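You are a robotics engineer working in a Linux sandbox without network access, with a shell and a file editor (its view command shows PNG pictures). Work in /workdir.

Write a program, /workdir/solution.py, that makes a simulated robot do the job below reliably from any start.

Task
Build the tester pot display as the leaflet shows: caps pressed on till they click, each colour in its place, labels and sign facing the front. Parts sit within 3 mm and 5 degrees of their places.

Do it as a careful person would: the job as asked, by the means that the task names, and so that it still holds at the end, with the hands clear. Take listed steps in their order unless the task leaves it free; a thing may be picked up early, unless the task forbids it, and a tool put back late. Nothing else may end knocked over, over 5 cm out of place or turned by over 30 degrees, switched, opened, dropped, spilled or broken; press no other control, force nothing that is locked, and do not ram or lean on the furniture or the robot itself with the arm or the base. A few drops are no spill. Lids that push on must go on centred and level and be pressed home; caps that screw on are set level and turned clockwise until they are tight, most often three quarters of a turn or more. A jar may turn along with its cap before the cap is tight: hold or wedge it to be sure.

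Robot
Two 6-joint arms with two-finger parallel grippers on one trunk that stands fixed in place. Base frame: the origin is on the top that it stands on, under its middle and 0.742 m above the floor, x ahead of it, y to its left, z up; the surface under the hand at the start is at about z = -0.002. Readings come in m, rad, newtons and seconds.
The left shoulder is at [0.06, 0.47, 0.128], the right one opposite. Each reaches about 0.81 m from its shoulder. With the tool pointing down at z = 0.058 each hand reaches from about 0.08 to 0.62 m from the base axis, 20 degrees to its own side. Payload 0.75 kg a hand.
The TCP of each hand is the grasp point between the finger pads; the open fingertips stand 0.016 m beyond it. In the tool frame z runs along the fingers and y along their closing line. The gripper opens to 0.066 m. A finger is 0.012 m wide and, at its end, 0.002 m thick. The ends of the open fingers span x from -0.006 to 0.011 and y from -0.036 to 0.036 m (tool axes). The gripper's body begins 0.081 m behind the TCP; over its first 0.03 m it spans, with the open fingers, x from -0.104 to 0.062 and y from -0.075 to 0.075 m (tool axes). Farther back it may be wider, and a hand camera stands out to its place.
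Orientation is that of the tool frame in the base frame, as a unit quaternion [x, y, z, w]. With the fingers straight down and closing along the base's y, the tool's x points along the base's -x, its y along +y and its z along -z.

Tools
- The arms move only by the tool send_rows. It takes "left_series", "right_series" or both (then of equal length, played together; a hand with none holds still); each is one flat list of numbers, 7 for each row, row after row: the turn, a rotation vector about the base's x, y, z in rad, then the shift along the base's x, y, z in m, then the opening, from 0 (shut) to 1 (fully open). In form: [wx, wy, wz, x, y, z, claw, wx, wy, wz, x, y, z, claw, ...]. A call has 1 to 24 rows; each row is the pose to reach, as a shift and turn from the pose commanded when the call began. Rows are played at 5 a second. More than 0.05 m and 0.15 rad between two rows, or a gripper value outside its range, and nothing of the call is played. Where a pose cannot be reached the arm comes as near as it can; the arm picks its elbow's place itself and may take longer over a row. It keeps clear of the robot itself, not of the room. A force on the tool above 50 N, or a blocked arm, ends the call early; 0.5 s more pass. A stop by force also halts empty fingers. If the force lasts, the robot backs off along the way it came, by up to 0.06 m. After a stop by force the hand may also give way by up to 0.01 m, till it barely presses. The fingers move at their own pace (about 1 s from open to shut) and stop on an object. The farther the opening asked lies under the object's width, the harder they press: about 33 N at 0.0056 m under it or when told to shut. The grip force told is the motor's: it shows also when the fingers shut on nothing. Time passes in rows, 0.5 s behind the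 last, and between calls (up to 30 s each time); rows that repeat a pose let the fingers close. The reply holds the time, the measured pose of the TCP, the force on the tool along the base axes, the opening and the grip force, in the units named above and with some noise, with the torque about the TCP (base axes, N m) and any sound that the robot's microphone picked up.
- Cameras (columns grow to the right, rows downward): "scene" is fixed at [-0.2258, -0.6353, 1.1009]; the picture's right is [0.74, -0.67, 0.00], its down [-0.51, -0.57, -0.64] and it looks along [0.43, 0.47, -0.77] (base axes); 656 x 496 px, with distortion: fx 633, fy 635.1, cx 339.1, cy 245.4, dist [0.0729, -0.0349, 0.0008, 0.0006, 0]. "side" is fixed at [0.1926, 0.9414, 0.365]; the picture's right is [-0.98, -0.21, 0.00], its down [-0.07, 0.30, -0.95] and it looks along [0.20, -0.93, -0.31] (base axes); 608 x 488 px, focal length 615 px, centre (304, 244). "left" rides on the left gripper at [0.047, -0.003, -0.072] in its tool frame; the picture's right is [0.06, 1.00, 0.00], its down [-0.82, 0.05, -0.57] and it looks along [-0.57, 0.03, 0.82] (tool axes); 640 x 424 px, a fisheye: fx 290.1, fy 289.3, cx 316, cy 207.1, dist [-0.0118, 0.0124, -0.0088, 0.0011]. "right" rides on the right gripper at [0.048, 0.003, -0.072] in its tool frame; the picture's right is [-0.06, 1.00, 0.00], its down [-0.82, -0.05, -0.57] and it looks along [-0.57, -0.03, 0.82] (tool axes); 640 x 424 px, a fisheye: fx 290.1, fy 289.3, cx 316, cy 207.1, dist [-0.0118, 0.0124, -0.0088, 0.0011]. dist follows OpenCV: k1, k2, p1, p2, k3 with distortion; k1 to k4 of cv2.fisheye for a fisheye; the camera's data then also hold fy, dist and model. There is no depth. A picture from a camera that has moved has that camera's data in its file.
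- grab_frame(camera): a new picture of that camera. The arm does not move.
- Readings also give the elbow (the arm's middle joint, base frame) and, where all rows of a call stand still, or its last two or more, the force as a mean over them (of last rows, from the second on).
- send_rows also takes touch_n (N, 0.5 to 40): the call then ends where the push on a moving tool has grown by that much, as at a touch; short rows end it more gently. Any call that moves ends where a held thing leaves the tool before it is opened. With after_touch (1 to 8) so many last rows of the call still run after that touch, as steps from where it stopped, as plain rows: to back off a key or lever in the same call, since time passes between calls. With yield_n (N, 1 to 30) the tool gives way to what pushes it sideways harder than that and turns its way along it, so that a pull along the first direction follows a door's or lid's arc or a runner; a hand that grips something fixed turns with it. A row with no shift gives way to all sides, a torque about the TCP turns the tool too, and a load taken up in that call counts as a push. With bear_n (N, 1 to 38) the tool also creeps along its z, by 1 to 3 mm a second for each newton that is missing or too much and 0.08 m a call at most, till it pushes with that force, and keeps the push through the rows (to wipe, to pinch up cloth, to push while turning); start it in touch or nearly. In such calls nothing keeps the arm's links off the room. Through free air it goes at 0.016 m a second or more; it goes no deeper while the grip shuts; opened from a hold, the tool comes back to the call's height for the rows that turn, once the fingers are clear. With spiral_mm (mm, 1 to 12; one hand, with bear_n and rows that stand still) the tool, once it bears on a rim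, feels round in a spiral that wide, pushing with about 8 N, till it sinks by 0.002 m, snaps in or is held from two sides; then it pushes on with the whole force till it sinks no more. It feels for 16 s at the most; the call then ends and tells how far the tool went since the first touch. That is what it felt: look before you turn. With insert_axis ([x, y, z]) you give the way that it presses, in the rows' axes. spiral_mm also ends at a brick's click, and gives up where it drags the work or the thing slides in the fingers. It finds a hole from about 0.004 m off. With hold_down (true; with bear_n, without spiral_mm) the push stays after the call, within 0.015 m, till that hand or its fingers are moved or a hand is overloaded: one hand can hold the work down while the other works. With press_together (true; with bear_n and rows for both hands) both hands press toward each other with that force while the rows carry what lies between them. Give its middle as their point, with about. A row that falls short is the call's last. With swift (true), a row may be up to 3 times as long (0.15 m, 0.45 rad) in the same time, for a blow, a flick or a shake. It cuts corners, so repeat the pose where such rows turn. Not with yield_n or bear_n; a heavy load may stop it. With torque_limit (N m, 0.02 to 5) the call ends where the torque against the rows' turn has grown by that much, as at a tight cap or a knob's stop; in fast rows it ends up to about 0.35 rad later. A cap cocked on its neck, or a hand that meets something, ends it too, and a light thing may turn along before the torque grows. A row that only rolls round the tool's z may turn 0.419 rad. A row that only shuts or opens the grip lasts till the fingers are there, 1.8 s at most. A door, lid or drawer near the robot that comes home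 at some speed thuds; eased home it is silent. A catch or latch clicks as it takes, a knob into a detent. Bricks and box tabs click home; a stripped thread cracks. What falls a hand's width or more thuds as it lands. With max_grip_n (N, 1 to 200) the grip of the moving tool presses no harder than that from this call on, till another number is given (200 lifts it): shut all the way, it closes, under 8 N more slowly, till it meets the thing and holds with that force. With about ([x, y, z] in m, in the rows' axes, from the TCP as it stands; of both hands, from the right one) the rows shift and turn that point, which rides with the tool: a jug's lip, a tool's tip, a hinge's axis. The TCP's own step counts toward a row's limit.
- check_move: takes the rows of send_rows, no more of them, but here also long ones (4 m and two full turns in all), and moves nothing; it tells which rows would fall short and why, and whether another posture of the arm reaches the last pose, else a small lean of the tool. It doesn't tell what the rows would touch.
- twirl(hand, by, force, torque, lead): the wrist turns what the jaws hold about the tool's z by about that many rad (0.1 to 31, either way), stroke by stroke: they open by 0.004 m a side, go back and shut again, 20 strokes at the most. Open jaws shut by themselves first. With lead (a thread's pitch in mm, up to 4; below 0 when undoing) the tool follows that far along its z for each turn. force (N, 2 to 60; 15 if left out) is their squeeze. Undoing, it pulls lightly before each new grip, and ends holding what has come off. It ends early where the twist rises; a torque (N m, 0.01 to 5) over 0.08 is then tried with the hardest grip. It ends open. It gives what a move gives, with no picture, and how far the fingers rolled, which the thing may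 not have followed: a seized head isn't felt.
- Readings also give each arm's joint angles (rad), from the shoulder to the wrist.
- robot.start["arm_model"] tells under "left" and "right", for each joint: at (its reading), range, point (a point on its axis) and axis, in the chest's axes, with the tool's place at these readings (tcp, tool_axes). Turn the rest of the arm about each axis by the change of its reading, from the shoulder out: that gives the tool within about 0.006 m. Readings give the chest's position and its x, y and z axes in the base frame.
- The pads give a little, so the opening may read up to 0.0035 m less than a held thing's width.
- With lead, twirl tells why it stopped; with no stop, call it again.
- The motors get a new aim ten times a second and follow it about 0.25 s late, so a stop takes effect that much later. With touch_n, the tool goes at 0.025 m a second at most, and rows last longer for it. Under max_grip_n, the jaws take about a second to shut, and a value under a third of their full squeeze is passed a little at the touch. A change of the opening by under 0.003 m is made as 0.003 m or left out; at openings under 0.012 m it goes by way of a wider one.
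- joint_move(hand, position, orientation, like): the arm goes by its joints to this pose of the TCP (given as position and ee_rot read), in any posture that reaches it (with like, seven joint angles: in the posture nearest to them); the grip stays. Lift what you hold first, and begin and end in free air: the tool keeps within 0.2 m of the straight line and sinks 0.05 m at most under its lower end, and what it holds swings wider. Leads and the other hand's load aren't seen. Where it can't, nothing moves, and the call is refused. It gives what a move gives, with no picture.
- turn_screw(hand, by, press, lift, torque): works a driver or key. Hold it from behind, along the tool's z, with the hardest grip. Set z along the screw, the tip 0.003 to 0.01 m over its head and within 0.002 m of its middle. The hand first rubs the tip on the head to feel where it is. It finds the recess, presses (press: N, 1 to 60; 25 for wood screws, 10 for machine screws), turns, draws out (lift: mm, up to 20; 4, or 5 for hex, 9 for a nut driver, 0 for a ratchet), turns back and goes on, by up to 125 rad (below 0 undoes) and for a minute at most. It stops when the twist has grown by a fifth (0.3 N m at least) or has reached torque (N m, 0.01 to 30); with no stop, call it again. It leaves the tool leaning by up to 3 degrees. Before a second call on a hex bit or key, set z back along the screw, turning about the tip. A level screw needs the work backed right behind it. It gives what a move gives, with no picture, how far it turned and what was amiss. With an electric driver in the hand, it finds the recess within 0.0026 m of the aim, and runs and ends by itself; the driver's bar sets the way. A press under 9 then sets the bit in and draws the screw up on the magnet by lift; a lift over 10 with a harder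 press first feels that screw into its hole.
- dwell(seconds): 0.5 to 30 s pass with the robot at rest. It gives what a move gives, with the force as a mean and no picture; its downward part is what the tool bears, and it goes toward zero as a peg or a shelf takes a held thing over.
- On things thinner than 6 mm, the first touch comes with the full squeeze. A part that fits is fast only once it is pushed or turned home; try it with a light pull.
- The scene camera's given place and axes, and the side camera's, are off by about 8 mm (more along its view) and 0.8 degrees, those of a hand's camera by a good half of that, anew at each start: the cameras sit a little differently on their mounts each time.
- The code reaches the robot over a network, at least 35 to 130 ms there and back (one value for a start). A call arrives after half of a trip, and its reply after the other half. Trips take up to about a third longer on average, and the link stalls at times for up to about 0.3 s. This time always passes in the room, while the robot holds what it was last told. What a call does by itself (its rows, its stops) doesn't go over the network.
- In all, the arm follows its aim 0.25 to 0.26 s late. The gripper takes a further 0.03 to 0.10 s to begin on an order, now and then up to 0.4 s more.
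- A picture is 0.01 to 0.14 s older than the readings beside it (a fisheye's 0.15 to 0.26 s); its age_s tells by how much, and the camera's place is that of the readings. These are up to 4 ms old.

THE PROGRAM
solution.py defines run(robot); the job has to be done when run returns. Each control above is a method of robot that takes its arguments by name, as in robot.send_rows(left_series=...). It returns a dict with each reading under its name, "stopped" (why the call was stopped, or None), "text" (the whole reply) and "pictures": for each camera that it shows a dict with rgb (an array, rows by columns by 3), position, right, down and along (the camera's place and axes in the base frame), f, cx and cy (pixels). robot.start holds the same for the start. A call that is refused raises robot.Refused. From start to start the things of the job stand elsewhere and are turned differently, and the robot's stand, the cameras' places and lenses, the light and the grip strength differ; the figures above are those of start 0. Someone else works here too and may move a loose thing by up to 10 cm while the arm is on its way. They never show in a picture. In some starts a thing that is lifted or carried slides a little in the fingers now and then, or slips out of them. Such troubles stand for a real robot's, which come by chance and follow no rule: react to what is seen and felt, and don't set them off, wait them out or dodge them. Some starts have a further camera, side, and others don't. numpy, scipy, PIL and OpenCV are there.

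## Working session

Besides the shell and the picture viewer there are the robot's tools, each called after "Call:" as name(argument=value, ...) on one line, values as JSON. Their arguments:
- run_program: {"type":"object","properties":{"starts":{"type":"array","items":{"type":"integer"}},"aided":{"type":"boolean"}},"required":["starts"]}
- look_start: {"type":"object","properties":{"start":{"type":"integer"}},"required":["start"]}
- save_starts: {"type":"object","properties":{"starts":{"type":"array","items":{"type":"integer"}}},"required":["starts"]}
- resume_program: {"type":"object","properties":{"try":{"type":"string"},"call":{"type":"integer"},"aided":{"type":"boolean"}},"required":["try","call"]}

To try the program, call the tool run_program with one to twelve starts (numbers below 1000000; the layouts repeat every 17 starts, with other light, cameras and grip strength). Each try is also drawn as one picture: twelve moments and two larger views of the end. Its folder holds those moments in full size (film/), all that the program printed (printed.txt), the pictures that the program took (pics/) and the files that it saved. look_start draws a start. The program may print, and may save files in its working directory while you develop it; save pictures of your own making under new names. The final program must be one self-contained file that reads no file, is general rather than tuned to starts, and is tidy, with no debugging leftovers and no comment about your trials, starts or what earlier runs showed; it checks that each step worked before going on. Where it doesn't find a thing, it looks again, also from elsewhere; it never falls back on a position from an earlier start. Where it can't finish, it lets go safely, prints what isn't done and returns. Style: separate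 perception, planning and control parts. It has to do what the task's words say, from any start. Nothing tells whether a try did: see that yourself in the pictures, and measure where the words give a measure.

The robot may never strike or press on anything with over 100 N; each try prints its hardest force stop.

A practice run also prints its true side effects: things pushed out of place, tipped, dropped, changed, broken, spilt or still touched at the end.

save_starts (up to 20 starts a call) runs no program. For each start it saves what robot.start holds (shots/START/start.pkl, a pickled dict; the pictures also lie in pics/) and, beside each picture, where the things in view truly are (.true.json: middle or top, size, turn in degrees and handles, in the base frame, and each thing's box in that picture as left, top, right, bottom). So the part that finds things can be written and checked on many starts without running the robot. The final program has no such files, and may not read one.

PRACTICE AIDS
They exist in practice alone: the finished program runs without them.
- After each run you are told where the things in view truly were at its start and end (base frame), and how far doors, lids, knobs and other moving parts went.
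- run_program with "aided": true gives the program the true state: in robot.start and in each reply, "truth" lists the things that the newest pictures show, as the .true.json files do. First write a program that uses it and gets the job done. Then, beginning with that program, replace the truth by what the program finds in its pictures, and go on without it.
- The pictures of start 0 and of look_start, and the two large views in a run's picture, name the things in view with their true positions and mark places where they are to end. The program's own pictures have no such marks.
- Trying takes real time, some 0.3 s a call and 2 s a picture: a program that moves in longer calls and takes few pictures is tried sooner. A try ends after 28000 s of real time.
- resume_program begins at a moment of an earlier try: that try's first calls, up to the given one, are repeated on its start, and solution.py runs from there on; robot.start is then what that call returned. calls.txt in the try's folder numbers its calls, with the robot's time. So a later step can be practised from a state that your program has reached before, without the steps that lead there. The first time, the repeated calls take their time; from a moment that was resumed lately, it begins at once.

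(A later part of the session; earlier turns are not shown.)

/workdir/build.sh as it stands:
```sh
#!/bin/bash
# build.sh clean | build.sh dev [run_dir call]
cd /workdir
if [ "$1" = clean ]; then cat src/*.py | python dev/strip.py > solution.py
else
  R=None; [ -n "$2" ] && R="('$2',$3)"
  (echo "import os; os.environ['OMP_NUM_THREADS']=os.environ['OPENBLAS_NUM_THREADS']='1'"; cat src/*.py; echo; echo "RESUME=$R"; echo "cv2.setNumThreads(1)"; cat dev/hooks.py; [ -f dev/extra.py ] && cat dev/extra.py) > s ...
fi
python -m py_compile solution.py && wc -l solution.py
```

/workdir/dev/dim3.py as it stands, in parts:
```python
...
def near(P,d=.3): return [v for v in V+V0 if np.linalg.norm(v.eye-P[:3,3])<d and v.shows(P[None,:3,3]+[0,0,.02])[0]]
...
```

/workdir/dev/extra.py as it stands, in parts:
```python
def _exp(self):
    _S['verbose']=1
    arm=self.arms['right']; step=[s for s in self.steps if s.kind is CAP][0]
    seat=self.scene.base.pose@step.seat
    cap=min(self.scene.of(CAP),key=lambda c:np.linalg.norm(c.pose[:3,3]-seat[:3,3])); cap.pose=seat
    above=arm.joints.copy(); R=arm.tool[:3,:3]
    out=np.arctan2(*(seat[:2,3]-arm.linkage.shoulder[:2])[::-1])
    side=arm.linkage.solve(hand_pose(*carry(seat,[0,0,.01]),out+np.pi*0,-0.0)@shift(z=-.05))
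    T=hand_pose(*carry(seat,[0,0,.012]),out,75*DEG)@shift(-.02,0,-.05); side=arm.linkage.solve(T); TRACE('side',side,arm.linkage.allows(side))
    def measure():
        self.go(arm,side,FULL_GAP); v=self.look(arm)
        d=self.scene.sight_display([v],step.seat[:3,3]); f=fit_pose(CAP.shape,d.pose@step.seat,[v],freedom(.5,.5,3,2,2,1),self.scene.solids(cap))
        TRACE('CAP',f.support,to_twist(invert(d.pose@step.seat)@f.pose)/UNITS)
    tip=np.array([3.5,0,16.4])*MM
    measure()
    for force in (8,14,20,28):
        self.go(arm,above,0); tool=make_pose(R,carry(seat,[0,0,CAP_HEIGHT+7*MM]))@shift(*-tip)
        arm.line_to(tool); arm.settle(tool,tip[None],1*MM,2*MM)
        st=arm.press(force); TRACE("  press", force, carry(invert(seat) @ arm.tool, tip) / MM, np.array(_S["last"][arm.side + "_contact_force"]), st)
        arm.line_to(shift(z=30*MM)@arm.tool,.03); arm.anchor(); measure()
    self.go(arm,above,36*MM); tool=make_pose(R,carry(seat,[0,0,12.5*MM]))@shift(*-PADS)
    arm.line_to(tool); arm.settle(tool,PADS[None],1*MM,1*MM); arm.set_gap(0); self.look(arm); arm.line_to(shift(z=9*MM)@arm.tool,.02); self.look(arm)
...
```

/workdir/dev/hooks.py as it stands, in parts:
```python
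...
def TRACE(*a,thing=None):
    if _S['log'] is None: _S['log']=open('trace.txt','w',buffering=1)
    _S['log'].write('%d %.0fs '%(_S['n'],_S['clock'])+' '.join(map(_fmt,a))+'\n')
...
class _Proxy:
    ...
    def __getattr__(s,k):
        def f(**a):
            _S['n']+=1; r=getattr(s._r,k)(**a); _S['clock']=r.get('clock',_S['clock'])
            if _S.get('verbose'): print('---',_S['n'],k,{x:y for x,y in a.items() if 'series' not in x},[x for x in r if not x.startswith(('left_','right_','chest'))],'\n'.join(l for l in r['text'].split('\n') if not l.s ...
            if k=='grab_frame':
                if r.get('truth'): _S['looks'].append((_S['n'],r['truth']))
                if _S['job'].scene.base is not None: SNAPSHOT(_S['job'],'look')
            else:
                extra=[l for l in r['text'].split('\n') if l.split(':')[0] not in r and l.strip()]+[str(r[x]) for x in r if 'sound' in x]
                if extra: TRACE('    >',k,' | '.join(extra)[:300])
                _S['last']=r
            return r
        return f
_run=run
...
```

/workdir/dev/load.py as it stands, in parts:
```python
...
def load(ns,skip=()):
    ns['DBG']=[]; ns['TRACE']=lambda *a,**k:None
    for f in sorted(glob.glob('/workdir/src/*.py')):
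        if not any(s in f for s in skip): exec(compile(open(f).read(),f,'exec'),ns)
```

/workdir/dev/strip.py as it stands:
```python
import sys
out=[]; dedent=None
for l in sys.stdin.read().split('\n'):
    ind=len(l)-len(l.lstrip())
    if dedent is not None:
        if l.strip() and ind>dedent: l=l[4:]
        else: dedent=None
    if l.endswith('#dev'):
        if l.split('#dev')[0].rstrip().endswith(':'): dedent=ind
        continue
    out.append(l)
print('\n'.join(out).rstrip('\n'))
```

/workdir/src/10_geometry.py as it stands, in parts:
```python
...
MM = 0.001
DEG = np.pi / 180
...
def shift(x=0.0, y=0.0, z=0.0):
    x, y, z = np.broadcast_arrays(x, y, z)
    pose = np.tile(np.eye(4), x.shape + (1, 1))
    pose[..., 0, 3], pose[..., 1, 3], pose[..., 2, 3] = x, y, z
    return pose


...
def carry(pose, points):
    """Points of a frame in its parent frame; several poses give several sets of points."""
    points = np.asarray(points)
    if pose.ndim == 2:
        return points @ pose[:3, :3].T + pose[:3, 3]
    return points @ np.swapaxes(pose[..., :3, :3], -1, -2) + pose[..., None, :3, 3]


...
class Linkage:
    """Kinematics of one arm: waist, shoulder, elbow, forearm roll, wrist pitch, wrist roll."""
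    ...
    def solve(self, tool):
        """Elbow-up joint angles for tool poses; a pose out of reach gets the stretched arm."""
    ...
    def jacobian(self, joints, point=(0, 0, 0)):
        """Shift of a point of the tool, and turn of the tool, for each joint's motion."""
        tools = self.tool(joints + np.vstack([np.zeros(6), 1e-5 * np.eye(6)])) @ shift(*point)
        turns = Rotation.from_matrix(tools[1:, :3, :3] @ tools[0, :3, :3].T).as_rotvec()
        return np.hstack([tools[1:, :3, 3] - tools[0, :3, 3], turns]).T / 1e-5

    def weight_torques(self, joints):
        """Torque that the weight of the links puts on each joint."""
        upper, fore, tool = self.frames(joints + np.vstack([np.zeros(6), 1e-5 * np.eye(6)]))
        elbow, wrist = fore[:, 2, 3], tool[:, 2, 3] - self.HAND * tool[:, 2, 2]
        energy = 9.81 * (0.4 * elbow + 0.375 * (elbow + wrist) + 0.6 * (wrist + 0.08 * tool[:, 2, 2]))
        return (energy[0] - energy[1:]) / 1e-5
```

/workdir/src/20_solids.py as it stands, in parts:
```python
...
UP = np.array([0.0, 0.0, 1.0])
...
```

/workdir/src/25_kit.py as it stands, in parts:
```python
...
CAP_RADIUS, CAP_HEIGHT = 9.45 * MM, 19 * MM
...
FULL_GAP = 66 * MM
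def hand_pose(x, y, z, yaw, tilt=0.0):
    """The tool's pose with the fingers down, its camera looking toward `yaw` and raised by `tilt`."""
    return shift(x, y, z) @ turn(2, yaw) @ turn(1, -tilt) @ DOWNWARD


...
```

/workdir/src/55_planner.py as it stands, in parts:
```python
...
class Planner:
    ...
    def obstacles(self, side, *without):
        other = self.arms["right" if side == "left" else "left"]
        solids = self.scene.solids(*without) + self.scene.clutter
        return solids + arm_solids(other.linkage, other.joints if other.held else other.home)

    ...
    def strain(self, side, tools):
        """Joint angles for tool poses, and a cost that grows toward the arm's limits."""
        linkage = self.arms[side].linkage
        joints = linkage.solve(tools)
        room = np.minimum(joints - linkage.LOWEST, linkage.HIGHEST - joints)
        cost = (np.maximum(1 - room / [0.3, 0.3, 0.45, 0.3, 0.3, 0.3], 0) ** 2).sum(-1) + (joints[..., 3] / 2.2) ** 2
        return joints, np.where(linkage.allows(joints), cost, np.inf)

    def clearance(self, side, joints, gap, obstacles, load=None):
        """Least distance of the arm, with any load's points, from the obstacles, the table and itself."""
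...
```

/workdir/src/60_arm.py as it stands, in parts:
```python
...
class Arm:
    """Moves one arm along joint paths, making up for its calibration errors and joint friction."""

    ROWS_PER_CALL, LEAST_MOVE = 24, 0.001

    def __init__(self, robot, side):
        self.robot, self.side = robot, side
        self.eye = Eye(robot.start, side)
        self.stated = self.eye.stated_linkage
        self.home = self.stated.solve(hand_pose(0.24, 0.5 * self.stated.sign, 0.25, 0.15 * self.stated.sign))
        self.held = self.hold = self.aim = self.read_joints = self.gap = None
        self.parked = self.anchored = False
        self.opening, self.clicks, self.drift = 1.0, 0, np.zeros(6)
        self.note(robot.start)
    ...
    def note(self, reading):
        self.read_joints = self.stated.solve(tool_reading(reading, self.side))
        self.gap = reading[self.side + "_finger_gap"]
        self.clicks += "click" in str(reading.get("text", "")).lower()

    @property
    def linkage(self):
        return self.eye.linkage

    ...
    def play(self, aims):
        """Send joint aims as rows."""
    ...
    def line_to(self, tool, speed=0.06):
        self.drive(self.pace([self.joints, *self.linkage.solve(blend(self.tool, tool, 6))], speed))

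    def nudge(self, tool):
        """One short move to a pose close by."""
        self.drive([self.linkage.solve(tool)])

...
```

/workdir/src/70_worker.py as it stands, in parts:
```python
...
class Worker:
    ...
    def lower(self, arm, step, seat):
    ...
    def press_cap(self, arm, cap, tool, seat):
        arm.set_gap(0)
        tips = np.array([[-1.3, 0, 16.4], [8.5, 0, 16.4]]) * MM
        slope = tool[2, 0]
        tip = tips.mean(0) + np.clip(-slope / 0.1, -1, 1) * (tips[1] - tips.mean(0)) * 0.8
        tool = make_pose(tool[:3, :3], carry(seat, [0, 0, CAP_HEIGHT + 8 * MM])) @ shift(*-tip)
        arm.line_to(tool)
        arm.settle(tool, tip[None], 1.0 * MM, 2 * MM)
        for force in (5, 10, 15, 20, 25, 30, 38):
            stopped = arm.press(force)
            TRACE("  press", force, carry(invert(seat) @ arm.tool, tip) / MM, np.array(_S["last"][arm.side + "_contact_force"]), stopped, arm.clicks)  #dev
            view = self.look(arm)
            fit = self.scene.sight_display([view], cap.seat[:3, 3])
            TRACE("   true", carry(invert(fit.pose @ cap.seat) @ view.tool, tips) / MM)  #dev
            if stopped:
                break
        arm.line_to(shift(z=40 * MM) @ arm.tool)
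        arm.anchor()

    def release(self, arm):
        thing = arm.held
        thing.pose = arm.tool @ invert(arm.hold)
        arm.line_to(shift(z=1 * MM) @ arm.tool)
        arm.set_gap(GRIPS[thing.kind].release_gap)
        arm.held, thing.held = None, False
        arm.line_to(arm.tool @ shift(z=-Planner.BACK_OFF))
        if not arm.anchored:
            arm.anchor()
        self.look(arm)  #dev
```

Call:
resume_program(try="020_start1", call=288, aided=true)

```text
start 1: the program ran to its end; ended at 478 s after 3 calls; force stops 0; side effects: none; picture: runs/021_start1/film.png
truly, at the start (base frame, m): display base middle [0.247, 0.014, 0.011], turned 95.0 degrees; short post middle [0.34, -0.421, 0.036], turned -58.0 degrees; short post middle [0.486, -0.404, 0.036], turned -17.0 degrees; long post middle [0.364, -0.358, 0.069], turned -89.0 degrees; long post middle [0.424, -0.357, 0.069], turned -89.0 degrees; long shelf middle [0.381, -0.195, 0.003], turned 0.0 degrees; short shelf middle [0.114, -0.248, 0.003], turned 171.0 degrees; sign arch middle [0.471, 0.319, 0.046], turned -89.0 degrees; header sign middle [0.556, -0.291, 0.038], turned -93.0 degrees; red tester pot middle [0.303, 0.326, 0.024], turned -68.0 degrees; orange tester pot middle [0.379, 0.399, 0.024], turned -114.0 degrees; yellow tester pot middle [0.102, 0.173, 0.024], turned 3.0 degrees; green tester pot middle [0.304, 0.392, 0.024], turned -86.0 degrees; teal tester pot middle [0.166, 0.33, 0.024], turned -81.0 degrees; blue tester pot middle [0.39, 0.178, 0.024], turned -162.0 degrees; purple tester pot middle [0.237, 0.246, 0.024], turned -111.0 degrees
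truly, at the end (base frame, m): display base middle [0.247, 0.014, 0.011], turned 95.0 degrees; short post middle [0.234, 0.118, 0.046], turned 171.0 degrees; long post middle [0.364, -0.358, 0.069], turned -89.0 degrees; long post middle [0.424, -0.357, 0.069], turned -89.0 degrees; long shelf middle [0.244, 0.014, 0.069], turned 95.0 degrees; short shelf middle [0.114, -0.248, 0.003], turned 171.0 degrees; sign arch middle [0.471, 0.319, 0.046], turned -89.0 degrees; header sign middle [0.556, -0.291, 0.038], turned -93.0 degrees; red tester pot middle [0.316, -0.075, 0.044], turned 94.0 degrees; orange tester pot middle [0.312, -0.013, 0.044], turned 95.0 degrees; yellow tester pot middle [0.303, 0.051, 0.044], turned 94.0 degrees; green tester pot middle [0.298, 0.115, 0.044], turned 95.0 degrees; teal tester pot middle [0.166, 0.33, 0.024], turned -81.0 degrees; blue tester pot middle [0.39, 0.178, 0.024], turned -162.0 degrees; purple tester pot middle [0.237, 0.246, 0.024], turned -111.0 degrees; pink tester pot middle [0.41, 0.325, 0.024], turned 160.0 degrees
--- 289 send_rows {} ['stopped', 'text', 'clock', 'right hand out of reach, approached as far as the arm can', "right joints allow a turn about the tool's z of", 'truth', 'pictures'] clock: 476.2
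right_position: [0.2193, -0.0841, 0.1667]
right_contact_force: [2.1, 4.0, -3.5]
right_torque: [0.12, -0.06, 0.05]
right hand out of reach, approached as far as the arm can: row 22 (row 22: joint 6 at its end (1 is at the shoulder); short by 0.027 m and 0.122 rad)
right joints allow a turn about the tool's z of: [6.109, 0.0]
--- 290 send_rows {} ['stopped', 'text', 'clock', "right joints allow a turn about the tool's z of", 'truth', 'pictures'] clock: 477.2
right_position: [0.2219, -0.0868, 0.1641]
right_contact_force: [2.5, 3.9, -2.3]
right_torque: [0.11, -0.06, 0.01]
right joints allow a turn about the tool's z of: [6.109, 0.0]
--- 291 joint_move {'hand': 'right', 'position': [0.22222238783880072, -0.08649007671121603, 0.17172041024573667], 'orientation': [-0.4734705848455298, 0.5673956380857605, 0.37961579282619223, 0.5565785164774383], 'like': [np.float64(1.0594000425457595), np.float64(-0.05973875918479243), 0.0, np.float64(2.5627795837250122), np.float64(2.831648020528562), np.float64(0.861512390586176), np.float64(-3.0548167810531983)]} ['stopped', 'text', 'clock', 'truth', 'pictures'] clock: 478.0
right_position: [0.2219, -0.0873, 0.1635]
right_contact_force: [0.1, 0.4, -1.5]
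right_torque: [0.13, -0.04, 0.03]
the right arm did not get where it was sent
cpu 1
```

```bash
cd /workdir && python - <<'EOF'
p='dev/extra.py'; s=open(p).read()
a=s.index("    side=arm.linkage.solve(hand"); b=s.index("    def measure")
s=s[:a]+'''    Ts=np.array([hand_pose(*carry(seat,[0,0,.010]),y,t*DEG)@shift(-.02,0,-.06) for y in np.arange(36)*10*DEG for t in(65,75,85)])
    q,c=self.planner.strain('right',Ts); c[self.planner.clearance('right',q,FULL_GAP,self.planner.obstacles('right'))<.012]=np.inf; c-=.3*(np.arange(len(c))%3); side=q[c.argmin()]; TRACE('side',side,c.min(),c.argmin())
'''+s[b:]
open(p,'w').write(s)
p='dev/hooks.py'; s=open(p).read()
a=s.index("            if _S.get('verbose')"); b=s.index("            if k=='grab_frame':")
s=s[:a]+'''            extra=[l for l in r['text'].split('\\n') if l.strip() and not l.startswith(('left_','right_','chest','clock','left joints allow','right joints allow'))]
            if extra and (k!='grab_frame' or _S.get('verbose')): TRACE('    >',k,' | '.join(extra)[:300])
            if _S.get('verbose'): print(_S['n'],k,sorted(set(r)-_S.setdefault('keys',set()))); _S['keys']|=set(r)
'''+s[b:]
a=s.index("                extra=[l for l in r['text'].split('\\n') if l.split"); b=s.index("                _S['last']=r")
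s=s[:a]+s[b:]
open(p,'w').write(s)
EOF
./build.sh dev 020_start1 288
```

```text
2211 solution.py
```

Call:
resume_program(try="020_start1", call=288, aided=true)

```text
start 1: the program ran to its end; ended at 562 s after 41 calls; force stops 0; side effects: show cap1 is still touched; picture: runs/022_start1/film.png
truly, at the start (base frame, m): display base middle [0.247, 0.014, 0.011], turned 95.0 degrees; short post middle [0.34, -0.421, 0.036], turned -58.0 degrees; short post middle [0.486, -0.404, 0.036], turned -17.0 degrees; long post middle [0.364, -0.358, 0.069], turned -89.0 degrees; long post middle [0.424, -0.357, 0.069], turned -89.0 degrees; long shelf middle [0.381, -0.195, 0.003], turned 0.0 degrees; short shelf middle [0.114, -0.248, 0.003], turned 171.0 degrees; sign arch middle [0.471, 0.319, 0.046], turned -89.0 degrees; header sign middle [0.556, -0.291, 0.038], turned -93.0 degrees; red tester pot middle [0.303, 0.326, 0.024], turned -68.0 degrees; orange tester pot middle [0.379, 0.399, 0.024], turned -114.0 degrees; yellow tester pot middle [0.102, 0.173, 0.024], turned 3.0 degrees; green tester pot middle [0.304, 0.392, 0.024], turned -86.0 degrees; teal tester pot middle [0.166, 0.33, 0.024], turned -81.0 degrees; blue tester pot middle [0.39, 0.178, 0.024], turned -162.0 degrees; purple tester pot middle [0.237, 0.246, 0.024], turned -111.0 degrees
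truly, at the end (base frame, m): display base middle [0.247, 0.014, 0.011], turned 95.0 degrees; short post middle [0.253, -0.092, 0.053], turned -34.0 degrees; short post middle [0.234, 0.117, 0.046], turned 171.0 degrees; long post middle [0.364, -0.358, 0.069], turned -89.0 degrees; long post middle [0.424, -0.357, 0.069], turned -89.0 degrees; long shelf middle [0.243, 0.012, 0.072], turned 95.0 degrees; short shelf middle [0.114, -0.248, 0.003], turned 171.0 degrees; sign arch middle [0.471, 0.319, 0.046], turned -89.0 degrees; header sign middle [0.556, -0.291, 0.038], turned -93.0 degrees; red tester pot middle [0.316, -0.075, 0.044], turned 94.0 degrees; orange tester pot middle [0.312, -0.013, 0.044], turned 95.0 degrees; yellow tester pot middle [0.303, 0.051, 0.044], turned 94.0 degrees; green tester pot middle [0.298, 0.115, 0.044], turned 95.0 degrees; teal tester pot middle [0.166, 0.33, 0.024], turned -81.0 degrees; blue tester pot middle [0.39, 0.178, 0.024], turned -162.0 degrees; purple tester pot middle [0.237, 0.246, 0.024], turned -111.0 degrees
289 send_rows ['chest axes', 'chest position', 'clock', 'left_contact_force', 'left_ee_rot', 'left_elbow', 'left_finger_force', 'left_finger_gap', 'left_joint angles', 'left_position', 'left_torque', 'pictures', "right joints allow a turn about the tool's z of", 'right_contact_force', 'right_ee_rot', 'right_elbow', 'right_finger_force', 'right_finger_gap', 'right_joint angles', 'right_position', 'right_torque', 'stopped', 'text', 'truth']
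290 grab_frame ['taken']
291 send_rows []
292 send_rows []
293 send_rows ['left_mean force', 'right_mean force', 'right_still pressing with']
294 send_rows []
295 joint_move []
296 send_rows []
297 grab_frame []
298 send_rows []
299 send_rows []
300 send_rows []
301 send_rows []
302 send_rows []
303 joint_move []
304 send_rows []
305 send_rows []
306 grab_frame []
307 send_rows []
308 send_rows []
309 send_rows []
310 send_rows []
311 send_rows []
312 joint_move []
313 send_rows []
314 send_rows []
315 grab_frame []
316 send_rows []
317 send_rows []
318 send_rows ['heard']
319 send_rows []
320 joint_move []
321 send_rows []
322 send_rows []
323 grab_frame []
324 send_rows []
325 send_rows []
326 send_rows []
327 grab_frame []
328 send_rows []
329 grab_frame []
cpu 2
```

```bash
cd /workdir && cut -c1-210 runs/022_start1/trace.txt | grep -v "  go " | head -70
```

```text
288 0s side [0.5 0.6 1.7 1.2 1.8 -2.4] -0.2664593843781164 44
290 476s     > grab_frame taken
290 476s CAP 0.8460780915512912 [0.0 0.3 1.2 -0.5 0.8 -0.0]
292 483s   settle [-0.2 0.7 -1.2]
293 485s   press 8 [2.0 -0.2 19.8] [0.2 1.0 9.8] None
297 494s     > grab_frame taken
297 494s CAP 0.8438323976562191 [-0.0 0.3 1.3 -0.3 0.6 -0.0]
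299 501s   settle [-0.9 0.6 -1.2]
300 501s   settle [-0.6 0.5 -1.5]
301 504s   press 14 [4.2 -1.4 19.8] [0.5 2.5 16.1] None
306 513s     > grab_frame taken
306 513s CAP 0.845350364097489 [-0.1 0.3 1.4 -0.2 0.2 -0.0]
308 520s   settle [0.9 0.6 1.1]
309 521s   settle [-0.5 0.3 0.4]
310 523s   press 20 [5.0 -0.7 19.3] [0.6 1.3 19.4] None
315 533s     > grab_frame taken
315 533s CAP 0.8396325268980591 [-0.0 0.3 1.2 -0.5 0.4 -0.0]
317 540s   settle [-0.7 0.4 -0.9]
318 542s     > send_rows heard: snap
318 542s   press 28 [4.4 -2.2 18.8] [-1.0 -3.2 31.5] None
323 551s     > grab_frame taken
323 551s CAP 0.8459481991863478 [0.2 0.2 0.0 -0.3 0.8 -0.0]
325 559s   settle [0.4 -0.7 -0.4]
327 560s     > grab_frame taken
329 562s     > grab_frame taken
```

```bash
cd /workdir/dev
cat load.py; cat > kp.py <<'EOF'
from load import *
import pickle
np.set_printoptions(linewidth=200,suppress=True,precision=3)
for run in('013_start0','014_start0','014_start1','014_start2'):
  R=pickle.load(open(f'../runs/{run}/rows.pkl','rb'))
  for side in('left','right'):
    L=Linkage(side); X=[];Y=[];Q=[]
    for r in R:
        if r['side']!=side: continue
        q=r['after']; J=L.jacobian(q); X.append(q-r['aims'][-1]); Y.append(J.T@np.r_[r['f'],r['m']]); Q.append(q)
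    X,Y,Q=map(np.array,(X,Y,Q)); near=np.abs(np.diff(Q,axis=0)).max(1)<.05
    dX,dY=np.diff(X,axis=0)[near],np.diff(Y,axis=0)[near]
    print(run,side,near.sum(),'kp y|x',(dX*dY).sum(0)/(dX*dX).sum(0),'x|y',(dY*dY).sum(0)/(dX*dY).sum(0),'sdX',dX.std(0)*1e3,'sdY',dY.std(0))
    if run=='014_start1':
        G=np.array([L.weight_torques(q) for q in Q])
        for j in range(6):
            A=np.c_[X[:,j],G[:,j],np.ones(len(X))]; c=np.linalg.lstsq(A,Y[:,j],rcond=None)[0]; print('   j',j,c,(Y[:,j]-A@c).std(),'range',Y[:,j].min(),Y[:,j].max(),'G',G[:,j].mean())
EOF
python kp.py
```

```text
"""exec the src parts into one namespace (as the built file would be)"""
import glob
def load(ns,skip=()):
    ns['DBG']=[]; ns['TRACE']=lambda *a,**k:None
    for f in sorted(glob.glob('/workdir/src/*.py')):
        if not any(s in f for s in skip): exec(compile(open(f).read(),f,'exec'),ns)Traceback (most recent call last):
  File "/workdir/dev/kp.py", line 3, in <module>
    np.set_printoptions(linewidth=200,suppress=True,precision=3)
    ^^
NameError: name 'np' is not defined
```

```bash
cd /workdir/dev && sed -i 's/^from load import \*/from pt import */' kp.py && python kp.py
```

```text
Traceback (most recent call last):
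  File "/workdir/dev/kp.py", line 5, in <module>
    R=pickle.load(open(f'../runs/{run}/rows.pkl','rb'))
                  ~~~~^^^^^^^^^^^^^^^^^^^^^^^^^^^^^^^^
FileNotFoundError: [Errno 2] No such file or directory: '../runs/013_start0/rows.pkl'
```

```bash
cd /workdir/dev && sed -i "s/'013_start0',//" kp.py && python kp.py
```

```text
014_start0 left 53 kp y|x [ 33.502 128.599 134.733  -1.796  52.872  -0.493] x|y [1290.428  179.536  323.904 -747.446  137.379 -132.898] sdX [ 1.624 13.23   6.301  3.872  6.887  5.532] sdY [0.341 2.083 1.327 0.143 0.588 0.045]
014_start0 right 24 kp y|x [-19.051  69.618  82.46   21.188  64.465   3.947] x|y [-1283.788   209.253   639.163   183.8     250.014    15.98 ] sdX [ 1.615 15.616  6.403  2.178  7.661  5.42 ] sdY [0.261 1.888 1.458 0.134 0.961 0.043]
014_start1 left 49 kp y|x [ 25.579 124.101 171.329   0.786  16.038   2.043] x|y [2211.739  224.43   453.35  3833.012  749.632   36.158] sdX [ 1.767 16.848  7.222  3.294  6.842  4.708] sdY [0.421 2.877 2.022 0.182 0.751 0.041]
   j 0 [30.895  0.    -0.038] 0.2947931723949025 range -0.8850962964759582 0.64952916884167 G 0.0
   j 1 [32.757 -0.173  0.128] 1.4261181372883163 range -7.672503164633133 2.031404652833264 G 4.97366206097696
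   j 2 [116.175  -1.38    2.969] 1.3035393068565184 range -5.48669982208135 2.872243397850102 G 2.7122572787407075
   j 3 [ 3.194 -0.124 -0.   ] 0.14487740960362952 range -0.32368571264182006 0.5049159767308896 G -0.009670077419003845
   j 4 [ 3.594 -5.501 -0.088] 0.7856216364554409 range -2.1037247902047147 2.0150688260342644 G 0.001658794300952097
   j 5 [ 0.679  0.    -0.001] 0.025497926857683262 range -0.07588937533630127 0.06389094535226433 G 0.0
014_start1 right 60 kp y|x [ 79.501 143.234  83.772   9.377   6.404   1.386] x|y [ 633.644  260.458 1010.188  294.056  525.866   42.789] sdX [ 1.677 13.198  6.39   3.247 11.2    4.19 ] sdY [0.379 2.585 1.855 0.171 0.651 0.032]
   j 0 [24.44   0.     0.006] 0.2727472647166094 range -1.501867461279373 0.49423295805313866 G 0.0
   j 1 [44.545 -0.086 -0.562] 1.524610354798813 range -12.133235757500165 1.8400991667400752 G 5.445996014504014
   j 2 [69.383 -0.273  0.197] 1.469637315513175 range -7.7401021250865325 3.0588788446884636 G 2.736097061387624
   j 3 [13.668 -0.125 -0.007] 0.1305267062363863 range -0.764555357287752 0.3528111461786515 G 0.0015972750595423162
   j 4 [-0.65  -1.236 -0.023] 0.7957174319337809 range -2.1049234911484223 2.051984602267417 G 0.0012434126025103371
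   j 5 [ 0.349  0.    -0.   ] 0.021366861379794627 range -0.0610740905825085 0.0652921690417462 G 0.0
014_start2 left 21 kp y|x [-24.755  70.628  49.563  -1.382  31.428  -0.829] x|y [-15008.337    177.38     368.368  -3369.526   1648.997    -43.94 ] sdX [ 1.527 18.349 13.032  2.66   6.407  4.255] sdY [0.959 2.066 1.762 0.184 1.459 0.026]
014_start2 right 3 kp y|x [ -147.193   172.269 -2609.952     2.851   330.33      2.66 ] x|y [ -672.576  3401.808 -3813.051  2081.297   635.381     8.827] sdX [1.296 2.254 0.596 2.059 1.197 3.812] sdY [0.506 2.065 1.977 0.21  0.544 0.018]
```

```bash
cd /workdir && python - <<'EOF'
p='src/60_arm.py'; s=open(p).read()
s=s.replace('''        self.clicks += "click" in str(reading.get("text", "")).lower()
''','''        self.force = np.array(reading[self.side + "_contact_force"])
        self.clicks += any(sound in str(reading.get("heard")) for sound in ("snap", "click"))
''')
s+='''
    def bear_down(self, point, spot, most):
        """Press a point of the tool down on a spot, harder and harder, until something clicks; then ease off."""
        aims, clicks, idle = [self.aim], self.clicks, self.force[2]
        while self.clicks == clicks and self.force[2] - idle < most and len(aims) < 20:
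            jacobian = self.linkage.jacobian(self.joints, point)
            step = -4.0 * jacobian[2] * self.COMPLIANCE
            miss = (spot - carry(self.tool, point))[:2]
            step[[0, 3, 4]] += 0.7 * np.linalg.lstsq(jacobian[:2, [0, 3, 4]], miss, rcond=0.05)[0]
            aims.append(self.aim + step)
            self.play(aims[-1:])
            TRACE("  bear", (carry(self.tool, point) - spot) / MM, self.force, "lag", (self.aim - self.read_joints) * 1000, "tq", -jacobian[:3].T @ self.force)  #dev
        self.play(aims[-2::-1])
        return self.clicks > clicks
'''
s=s.replace('''LEAST_MOVE = 24, 0.001
''','''LEAST_MOVE = 24, 0.001
    COMPLIANCE = 1 / np.array([200, 500, 450, 50, 150, 50])
''')
open(p,'w').write(s)
p='src/70_worker.py'; s=open(p).read()
a=s.index("        for force in (5, 10"); b=s.index("    def release")
s=s[:a]+'''        arm.nudge(shift(z=-4 * MM) @ tool)
        arm.bear_down(tip, carry(seat, CAP_HEIGHT * UP), 36)
        arm.line_to(shift(z=40 * MM) @ arm.tool)

'''+s[b:]
s=s.replace("CAP_HEIGHT + 8 * MM","CAP_HEIGHT + 5 * MM")
open(p,'w').write(s)
EOF
rm dev/extra.py; ./build.sh dev 014_start1 265
```

```text
2197 solution.py
```

Call:
resume_program(try="014_start1", call=265, aided=true)

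```text
start 1: the program ran to its end; ended at 739 s after 226 calls; force stops 0; side effects: none; picture: runs/023_start1/film.png
truly, at the start (base frame, m): display base middle [0.247, 0.014, 0.011], turned 95.0 degrees; short post middle [0.34, -0.421, 0.036], turned -58.0 degrees; short post middle [0.486, -0.404, 0.036], turned -17.0 degrees; long post middle [0.364, -0.358, 0.069], turned -89.0 degrees; long post middle [0.424, -0.357, 0.069], turned -89.0 degrees; long shelf middle [0.381, -0.195, 0.003], turned 0.0 degrees; short shelf middle [0.114, -0.248, 0.003], turned 171.0 degrees; sign arch middle [0.471, 0.319, 0.046], turned -89.0 degrees; header sign middle [0.556, -0.291, 0.038], turned -93.0 degrees; red tester pot middle [0.303, 0.326, 0.024], turned -68.0 degrees; orange tester pot middle [0.379, 0.399, 0.024], turned -114.0 degrees; yellow tester pot middle [0.102, 0.173, 0.024], turned 3.0 degrees; green tester pot middle [0.304, 0.392, 0.024], turned -86.0 degrees; teal tester pot middle [0.166, 0.33, 0.024], turned -81.0 degrees; blue tester pot middle [0.39, 0.178, 0.024], turned -162.0 degrees; purple tester pot middle [0.237, 0.246, 0.024], turned -111.0 degrees
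truly, at the end (base frame, m): display base middle [0.247, 0.014, 0.011], turned 95.0 degrees; short post middle [0.235, 0.118, 0.046], turned 171.0 degrees; long post middle [0.188, -0.067, 0.074], turned 16.0 degrees; long post middle [0.173, 0.081, 0.074], turned -7.0 degrees; long shelf middle [0.243, 0.012, 0.069], turned 95.0 degrees; short shelf middle [0.126, -0.043, 0.003], turned -85.0 degrees; sign arch middle [0.471, 0.319, 0.046], turned -89.0 degrees; header sign middle [0.556, -0.291, 0.038], turned -93.0 degrees; red tester pot middle [0.316, -0.075, 0.044], turned 94.0 degrees; orange tester pot middle [0.312, -0.013, 0.044], turned 95.0 degrees; yellow tester pot middle [0.303, 0.051, 0.044], turned 94.0 degrees; green tester pot middle [0.298, 0.115, 0.044], turned 95.0 degrees; teal tester pot middle [0.25, -0.052, 0.094], turned 95.0 degrees; blue tester pot middle [0.244, 0.012, 0.094], turned 96.0 degrees; purple tester pot middle [0.238, 0.075, 0.094], turned 100.0 degrees; pink tester pot middle [0.41, 0.325, 0.024], turned 160.0 degrees
the right arm was stopped: stopped in row 18 (right hand): the held thing left the tool; the commanded pose is now the measured one
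cpu 6
```

```bash
cd /workdir && cut -c1-170 runs/023_start1/trace.txt | grep "bear\|>\|STEP\|STUCK\|spiral\|after" | head -70
```

```text
265 0s STEP cap right 1.1 False tilt 0
291 475s   bear [0.2 1.1 1.2] [2.0 1.1 5.9] lag [1.7 -2.7 5.8 1.1 1.2 -1.2] tq [0.5 2.6 2.3 0.3 0.4 0.0]
292 476s   bear [0.1 0.9 1.0] [2.8 3.4 13.1] lag [1.3 1.2 7.0 1.1 5.7 -1.1] tq [0.4 5.7 5.1 0.2 1.0 0.0]
293 477s   bear [-0.2 0.3 1.0] [3.3 4.2 14.5] lag [1.2 4.6 9.4 0.6 5.8 -0.8] tq [0.4 6.3 5.8 0.2 1.2 0.0]
294 477s   bear [-0.5 -0.2 1.2] [2.2 3.5 14.7] lag [0.7 10.1 9.7 0.6 6.9 -0.9] tq [0.1 6.4 5.5 0.1 1.0 0.0]
295 478s   bear [-0.5 -0.2 1.1] [2.8 4.9 19.6] lag [0.3 13.4 12.1 0.5 6.1 -0.8] tq [0.1 8.5 7.4 0.1 1.3 0.0]
296 479s   bear [-0.6 -0.4 1.1] [0.5 0.3 18.3] lag [-0.1 17.5 13.6 0.5 5.4 -0.8] tq [0.1 7.8 5.5 0.1 0.2 0.0]
297 480s   bear [-0.6 -0.4 1.1] [3.2 4.4 22.0] lag [-0.5 20.9 16.2 0.4 3.6 -0.8] tq [0.4 9.5 8.0 0.2 1.3 0.0]
298 480s   bear [-0.7 -0.7 1.1] [0.9 1.4 21.6] lag [-1.2 27.4 14.3 0.9 5.9 0.9] tq [0.1 9.2 6.8 0.1 0.5 0.0]
299 481s   bear [-0.2 -0.6 0.9] [1.5 5.0 26.7] lag [-0.6 29.5 18.0 0.9 2.9 3.9] tq [-0.4 11.5 9.3 -0.1 1.2 0.0]
300 482s   bear [-0.2 -0.6 0.9] [2.4 3.3 27.5] lag [-0.5 32.9 20.6 1.1 0.8 5.9] tq [0.3 11.8 9.2 0.2 1.0 0.0]
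301 483s     > send_rows heard: snap
301 483s   bear [-0.3 -0.2 -0.1] [2.0 5.8 31.0] lag [0.2 36.2 19.7 -1.2 5.6 7.5] tq [-0.4 13.3 10.9 -0.1 1.5 0.0]
303 488s STEP cap right 1.7 False tilt 20
336 528s   bear [0.1 0.1 4.0] [3.5 11.5 2.2] lag [5.0 -50.8 9.9 -0.7 -4.3 4.8] tq [-0.0 1.7 3.4 0.2 2.6 -0.0]
337 529s   bear [-0.9 -1.4 1.5] [3.4 9.9 2.9] lag [5.2 -46.7 8.4 -1.7 -4.9 4.7] tq [0.2 2.1 3.3 0.3 2.3 -0.0]
338 530s   bear [-1.3 -2.4 0.9] [0.5 1.5 2.5] lag [4.6 -36.1 -0.7 0.8 -2.0 3.9] tq [0.0 1.6 1.3 0.1 0.5 -0.0]
339 530s   bear [-1.7 -2.2 0.9] [1.0 2.1 2.4] lag [3.6 -30.2 0.5 1.6 -6.9 3.5] tq [0.2 1.5 1.4 0.2 0.6 -0.0]
340 531s   bear [-1.7 -0.5 1.2] [1.3 6.6 3.9] lag [2.5 -24.6 1.7 1.8 -3.7 4.0] tq [-0.4 2.6 2.9 0.1 1.6 -0.0]
341 532s   bear [-1.8 -0.1 1.1] [1.2 3.9 5.7] lag [0.6 -18.6 1.7 4.3 -0.3 3.2] tq [0.0 3.6 3.0 0.2 1.2 -0.0]
342 533s   bear [-2.0 -0.4 0.7] [1.9 8.6 9.1] lag [-0.3 -11.7 0.5 3.3 2.3 4.3] tq [-0.4 5.8 5.3 0.3 2.4 -0.0]
343 534s   bear [-1.9 -0.6 0.4] [-0.1 1.0 9.3] lag [-2.1 -6.4 2.0 5.5 1.9 1.6] tq [-0.2 5.7 3.6 0.2 0.8 -0.0]
344 534s   bear [-1.5 -0.1 -0.2] [1.7 7.0 12.2] lag [-2.3 1.5 -3.6 4.9 12.1 3.5] tq [-0.2 7.7 6.1 0.4 2.3 -0.0]
345 535s   bear [-1.9 -1.0 -0.4] [-0.9 -1.2 12.4] lag [-4.0 5.4 2.3 6.2 4.6 3.0] tq [-0.3 7.5 4.3 0.3 0.6 -0.0]
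346 536s   bear [-1.8 -0.4 -0.3] [0.2 1.5 13.1] lag [-6.4 11.7 2.0 10.4 7.6 2.1] tq [-0.1 8.0 5.1 0.4 1.2 -0.0]
347 537s   bear [-1.8 -0.3 -0.5] [0.1 6.1 17.7] lag [-7.2 18.8 0.1 9.9 12.5 1.2] tq [-1.0 11.0 7.8 0.3 2.4 -0.0]
348 537s   bear [-1.6 -0.7 -0.6] [0.2 6.1 17.9] lag [-6.5 25.8 -0.1 5.4 13.8 2.2] tq [-0.9 11.1 7.9 0.3 2.5 -0.0]
349 538s   bear [-1.5 -1.0 -0.5] [-1.7 0.8 19.2] lag [-7.7 32.0 1.2 7.1 12.6 2.5] tq [-1.1 11.7 7.2 0.2 1.4 -0.0]
350 539s   bear [-1.4 -0.9 -0.5] [-2.8 -5.5 20.8] lag [-8.1 38.0 2.1 7.4 12.6 3.4] tq [-0.6 12.5 6.3 0.4 0.2 0.0]
351 540s     > send_rows heard: snap
351 540s   bear [-1.3 -0.1 -0.7] [-1.4 0.8 25.0] lag [-9.2 42.9 3.9 8.8 15.9 1.3] tq [-0.9 15.3 9.3 0.5 1.8 -0.0]
353 546s STEP teal left 0.1 False tilt 10
382 587s STEP blue left 0.0 False tilt 0
405 617s STEP purple left 0.0 False tilt 0
426 646s STEP long post right 0.0 False tilt 0
447 675s   STUCK [3.6 -0.7 16.3]
448 682s     > send_rows the right tool went since the first touch: [0.0008, -0.0021, -0.0165] | stopped in row 8 (right hand): it sank and bears again, or is held from t
448 682s   spiral stopped in row 8 (right hand): it sank and bears again, or is held from two sides; the commanded pose is now the measured one [1.3 -0.5 -0.4 -0.5 0.3 0.
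449 682s   after [0.2 -2.2 1.0]
454 688s STEP long post right 0.1 False tilt 10
478 718s STEP short shelf right 0.6 False tilt 0
490 738s     > send_rows stopped in row 18 (right hand): the held thing left the tool; the commanded pose is now the measured one
```

```bash
cd /workdir && cut -c1-150 runs/023_start1/trace.txt | sed -n '/STEP blue/,$p'
```

```text
382 587s STEP blue left 0.0 False tilt 0
382 587s   go left 1 [0.7 0.4 1.5 -0.0 1.3 -1.3]
384 592s   track blue score 0.75 (0.84 0.68 0.73) moved [0.4 0.6 -0.1 0.5 -0.2 1.0]
386 594s   track blue score 0.70 (0.76 0.65 0.65) moved [-0.4 0.3 0.1 0.5 0.1 2.2]
386 594s   settle [-0.3 -0.3 0.6]
387 596s   gap 40.199999999999996 hold off [-0.3 -0.1 0.3 0.2 0.3 1.9]
388 598s   go left 2 [1.2 0.5 1.1 -0.0 1.5 -2.6]
390 603s   held 0.51 0.82 60 [0.6 -0.2 1.5 0.1 0.5 -0.0] [0.4 -0.1 4.2 0.1 0.2 -0.0] [0.2 0.2 0.7]
390 603s   display 0.85 194 [-0.7 0.0 0.1 -0.1 -0.1 -0.2] [0.3 0.3 0.3]
392 605s   held 0.78 0.81 58 [-0.4 0.2 2.8 0.5 -1.4 0.0] [-0.4 0.2 3.1 0.5 -1.4 0.0] [0.2 0.1 0.3]
392 605s   display 0.82 196 [0.4 0.2 0.0 -0.2 -0.2 -0.0] [0.3 0.3 0.3]
393 606s   settle [-0.3 0.9 -2.7]
394 607s   settle [0.2 -1.2 1.4]
395 608s   settle [-0.9 2.2 -2.5]
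396 608s   settle [-0.3 0.5 -0.1]
397 609s   lower [0.5 -0.3 4.5 -0.0 -0.0 0.1] [0.3 -1.6 1.3]
398 610s   lower [-1.1 -0.9 3.5 -0.1 0.4 0.1] [0.3 -0.8 1.2]
399 611s   lower [-1.2 -0.6 1.7 -0.1 0.4 0.1] [-0.3 -0.9 1.8]
400 612s   lower [-0.6 -0.4 -0.1 -0.1 0.3 0.1] [-2.1 3.5 3.9]
401 612s   lower [-0.6 -0.4 -0.1 -0.1 0.3 0.1] [0.0 -0.8 6.3]
405 617s snapshot cpu 3
405 617s STEP purple left 0.0 False tilt 0
405 617s   go left 1 [0.9 -0.1 2.2 -0.0 1.1 -1.7]
407 621s   track purple score 0.77 (0.84 0.70 0.74) moved [-0.4 0.6 -0.0 0.3 0.3 -1.5]
409 623s   track purple score 0.71 (0.81 0.65 0.48) moved [-0.2 0.5 0.1 0.3 0.0 -2.0]
409 623s   settle [-0.1 0.2 1.7]
410 624s   settle [-0.4 0.1 -0.8]
411 626s   gap 40.0 hold off [-0.4 -0.4 1.2 0.3 0.2 0.2]
412 627s   go left 2 [1.1 0.3 1.5 -0.0 1.4 2.2]
415 636s   held 0.82 0.82 58 [-0.3 0.1 0.4 0.3 0.2 0.0] [-0.3 0.1 0.5 0.3 0.2 0.0] [0.2 0.1 0.3]
415 636s   display 0.88 138 [-0.3 0.5 0.2 -0.4 -0.5 0.2] [0.3 0.3 0.3]
417 638s   held 0.81 0.81 58 [-0.0 0.0 0.0 0.1 0.1 -0.0] [-0.0 0.0 0.0 0.1 0.1 -0.0] [0.2 0.1 0.3]
417 638s   display 0.88 122 [-0.6 0.5 -0.2 -0.4 -0.6 -0.0] [0.3 0.3 0.3]
418 639s   settle [-0.6 0.2 1.0]
419 640s   lower [0.1 -0.2 5.1 0.1 -0.2 -0.3] [0.3 0.0 2.0]
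420 640s   lower [0.3 0.0 2.5 0.1 -0.0 -0.0] [1.3 -2.0 1.1]
421 641s   lower [0.4 -0.5 -0.1 -0.1 0.1 -0.0] [-0.4 0.0 4.6]
422 642s   lower [-1.1 -0.6 -0.2 -0.3 0.3 0.1] [-0.9 1.4 8.0]
426 646s snapshot cpu 4
426 646s STEP long post right 0.0 False tilt 0
426 646s   go left 1 [-0.2 -0.6 2.0 -0.0 1.7 -0.0]
427 651s   go right 2 [0.3 -0.1 1.9 0.0 1.3 1.6]
429 654s   track long post score 0.50 (0.74 0.33 0.72) moved [-0.6 -0.6 0.0 -0.1 -0.1 -0.2]
431 657s   track long post score 0.59 (0.80 0.43 0.71) moved [0.5 -0.4 0.2 -0.1 -0.1 -0.3]
431 657s   settle [-0.8 -0.8 -0.7]
432 658s   settle [-1.4 -1.0 -0.7]
433 659s   settle [-0.4 0.6 0.4]
434 660s   gap 18.3 hold off [0.9 0.9 -0.4 -0.3 -0.3 0.1]
435 662s   go right 2 [1.3 0.2 1.5 0.0 1.4 0.9]
437 668s   held 0.84 0.84 63 [0.3 0.1 0.1 0.3 0.2 -0.0] [0.2 0.1 0.1 0.3 0.2 -0.0] [0.2 0.2 0.4]
437 668s   display 0.86 70 [-0.5 0.2 -0.3 -0.1 -0.2 -0.1] [0.3 0.4 0.5]
439 669s   held 0.83 0.83 63 [-0.1 -0.0 0.1 -0.0 0.1 0.0] [-0.1 -0.0 0.2 -0.0 0.1 0.0] [0.2 0.2 0.4]
439 669s   display 0.89 62 [0.1 0.1 -0.5 -0.1 -0.2 0.0] [0.3 0.4 0.4]
440 670s   settle [1.3 -0.3 -0.3]
441 671s   settle [-1.3 -1.2 -0.2]
442 672s   settle [0.1 0.4 1.2]
443 673s   lower [-3.3 0.4 16.2 0.2 0.9 -0.5] [-0.6 0.0 3.8]
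444 674s   lower [-1.8 0.3 16.1 0.1 0.5 -0.2] [-0.4 -0.9 11.7]
445 674s   lower [-2.3 0.7 15.9 0.2 0.6 0.2] [0.0 0.0 13.1]
446 675s   lower [-2.2 1.0 15.8 0.3 0.6 -0.0] [-1.5 0.0 11.0]
447 675s   held 0.80 0.80 63 [0.2 -0.1 -0.6 -0.5 -0.1 0.0] [0.2 -0.1 -0.7 -0.5 -0.1 0.0] [0.2 0.2 0.4]
447 675s   display 0.90 55 [-1.1 0.4 -0.2 -0.1 -0.0 -0.2] [0.3 0.4 0.5]
447 675s   STUCK [3.6 -0.7 16.3]
448 682s     > send_rows the right tool went since the first touch: [0.0008, -0.0021, -0.0165] | stopped in row 8 (right hand): it sank and bears agai
448 682s   spiral stopped in row 8 (right hand): it sank and bears again, or is held from two sides; the commanded pose is now the measured one [1.3 -
449 682s   held 0.75 0.75 61 [0.3 -0.0 -1.5 -0.3 -1.4 -0.0] [0.4 -0.0 -1.8 -0.3 -1.4 -0.0] [0.2 0.2 0.4]
449 682s   display 0.87 50 [0.8 0.1 -0.2 -0.1 -0.3 0.0] [0.3 0.4 0.4]
449 682s   after [0.2 -2.2 1.0]
454 688s snapshot cpu 5
454 688s STEP long post right 0.1 False tilt 10
454 688s   go right 2 [0.3 -0.0 1.8 -0.0 1.2 0.1]
456 692s   track long post score 0.48 (0.69 0.33 0.70) moved [-0.5 -0.6 -0.0 -0.0 0.0 -0.0]
458 694s   track long post score 0.60 (0.81 0.45 0.56) moved [0.7 0.0 0.2 0.0 -0.1 -0.0]
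458 694s   settle [0.1 0.1 0.3]
459 696s   gap 18.5 hold off [0.0 -0.2 1.1 -0.0 -0.1 -0.1]
460 698s   go right 2 [1.3 0.7 0.8 0.1 1.5 -0.3]
462 703s   held 0.91 0.91 75 [-0.1 0.1 -0.2 0.1 0.0 -0.0] [-0.0 0.1 -0.2 0.1 0.0 -0.1] [0.2 0.1 0.3]
462 703s   display 0.77 146 [0.1 0.2 0.1 -0.1 -0.4 -0.2] [0.3 0.3 0.4]
464 705s   held 0.92 0.92 75 [-0.0 0.0 0.1 -0.0 -0.0 0.0] [-0.0 0.0 0.1 -0.0 -0.0 0.0] [0.2 0.1 0.3]
464 705s   display 0.83 100 [-0.3 0.1 -0.2 -0.1 -0.4 0.2] [0.4 0.3 0.4]
465 707s   settle [0.6 -0.6 -6.8]
466 708s   settle [-1.0 -2.0 3.0]
467 708s   settle [-0.1 0.4 2.6]
468 709s   settle [-0.7 -0.2 -2.2]
469 710s   settle [-1.1 1.2 1.0]
470 711s   settle [1.7 1.7 2.2]
472 712s   lower [1.5 -0.4 11.8 0.1 -0.2 0.6] [2.8 7.4 2.4]
473 713s   lower [1.5 -0.3 0.6 -0.2 -0.8 -0.1] [-0.9 -4.1 0.1]
474 714s   lower [-0.9 0.0 0.5 -0.1 0.2 -0.2] [1.5 9.1 2.8]
478 718s snapshot cpu 6
478 718s STEP short shelf right 0.6 False tilt 0
478 718s   go right 2 [1.3 -0.3 2.4 0.0 1.0 1.5]
480 723s   track short shelf score 0.71 (0.94 0.65 0.43) moved [-0.4 0.2 -0.3 0.0 0.2 0.0]
482 726s   track short shelf score 0.63 (0.90 0.64 0.36) moved [-0.0 -0.4 -0.1 0.1 0.1 0.0]
482 726s   settle [-1.4 0.1 0.3]
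483 727s   settle [-0.5 -1.2 -1.6]
484 727s   settle [-0.8 -1.0 0.1]
485 728s   settle [-0.8 -1.3 -0.3]
486 729s   settle [-0.2 -0.6 -1.6]
487 730s   settle [-0.1 0.9 0.0]
488 731s   gap 53.3 hold off [0.1 1.0 -0.3 -0.2 -0.2 -0.4]
489 733s   go right 2 [1.3 0.5 1.0 0.0 1.6 -0.3]
490 738s     > send_rows stopped in row 18 (right hand): the held thing left the tool; the commanded pose is now the measured one
```

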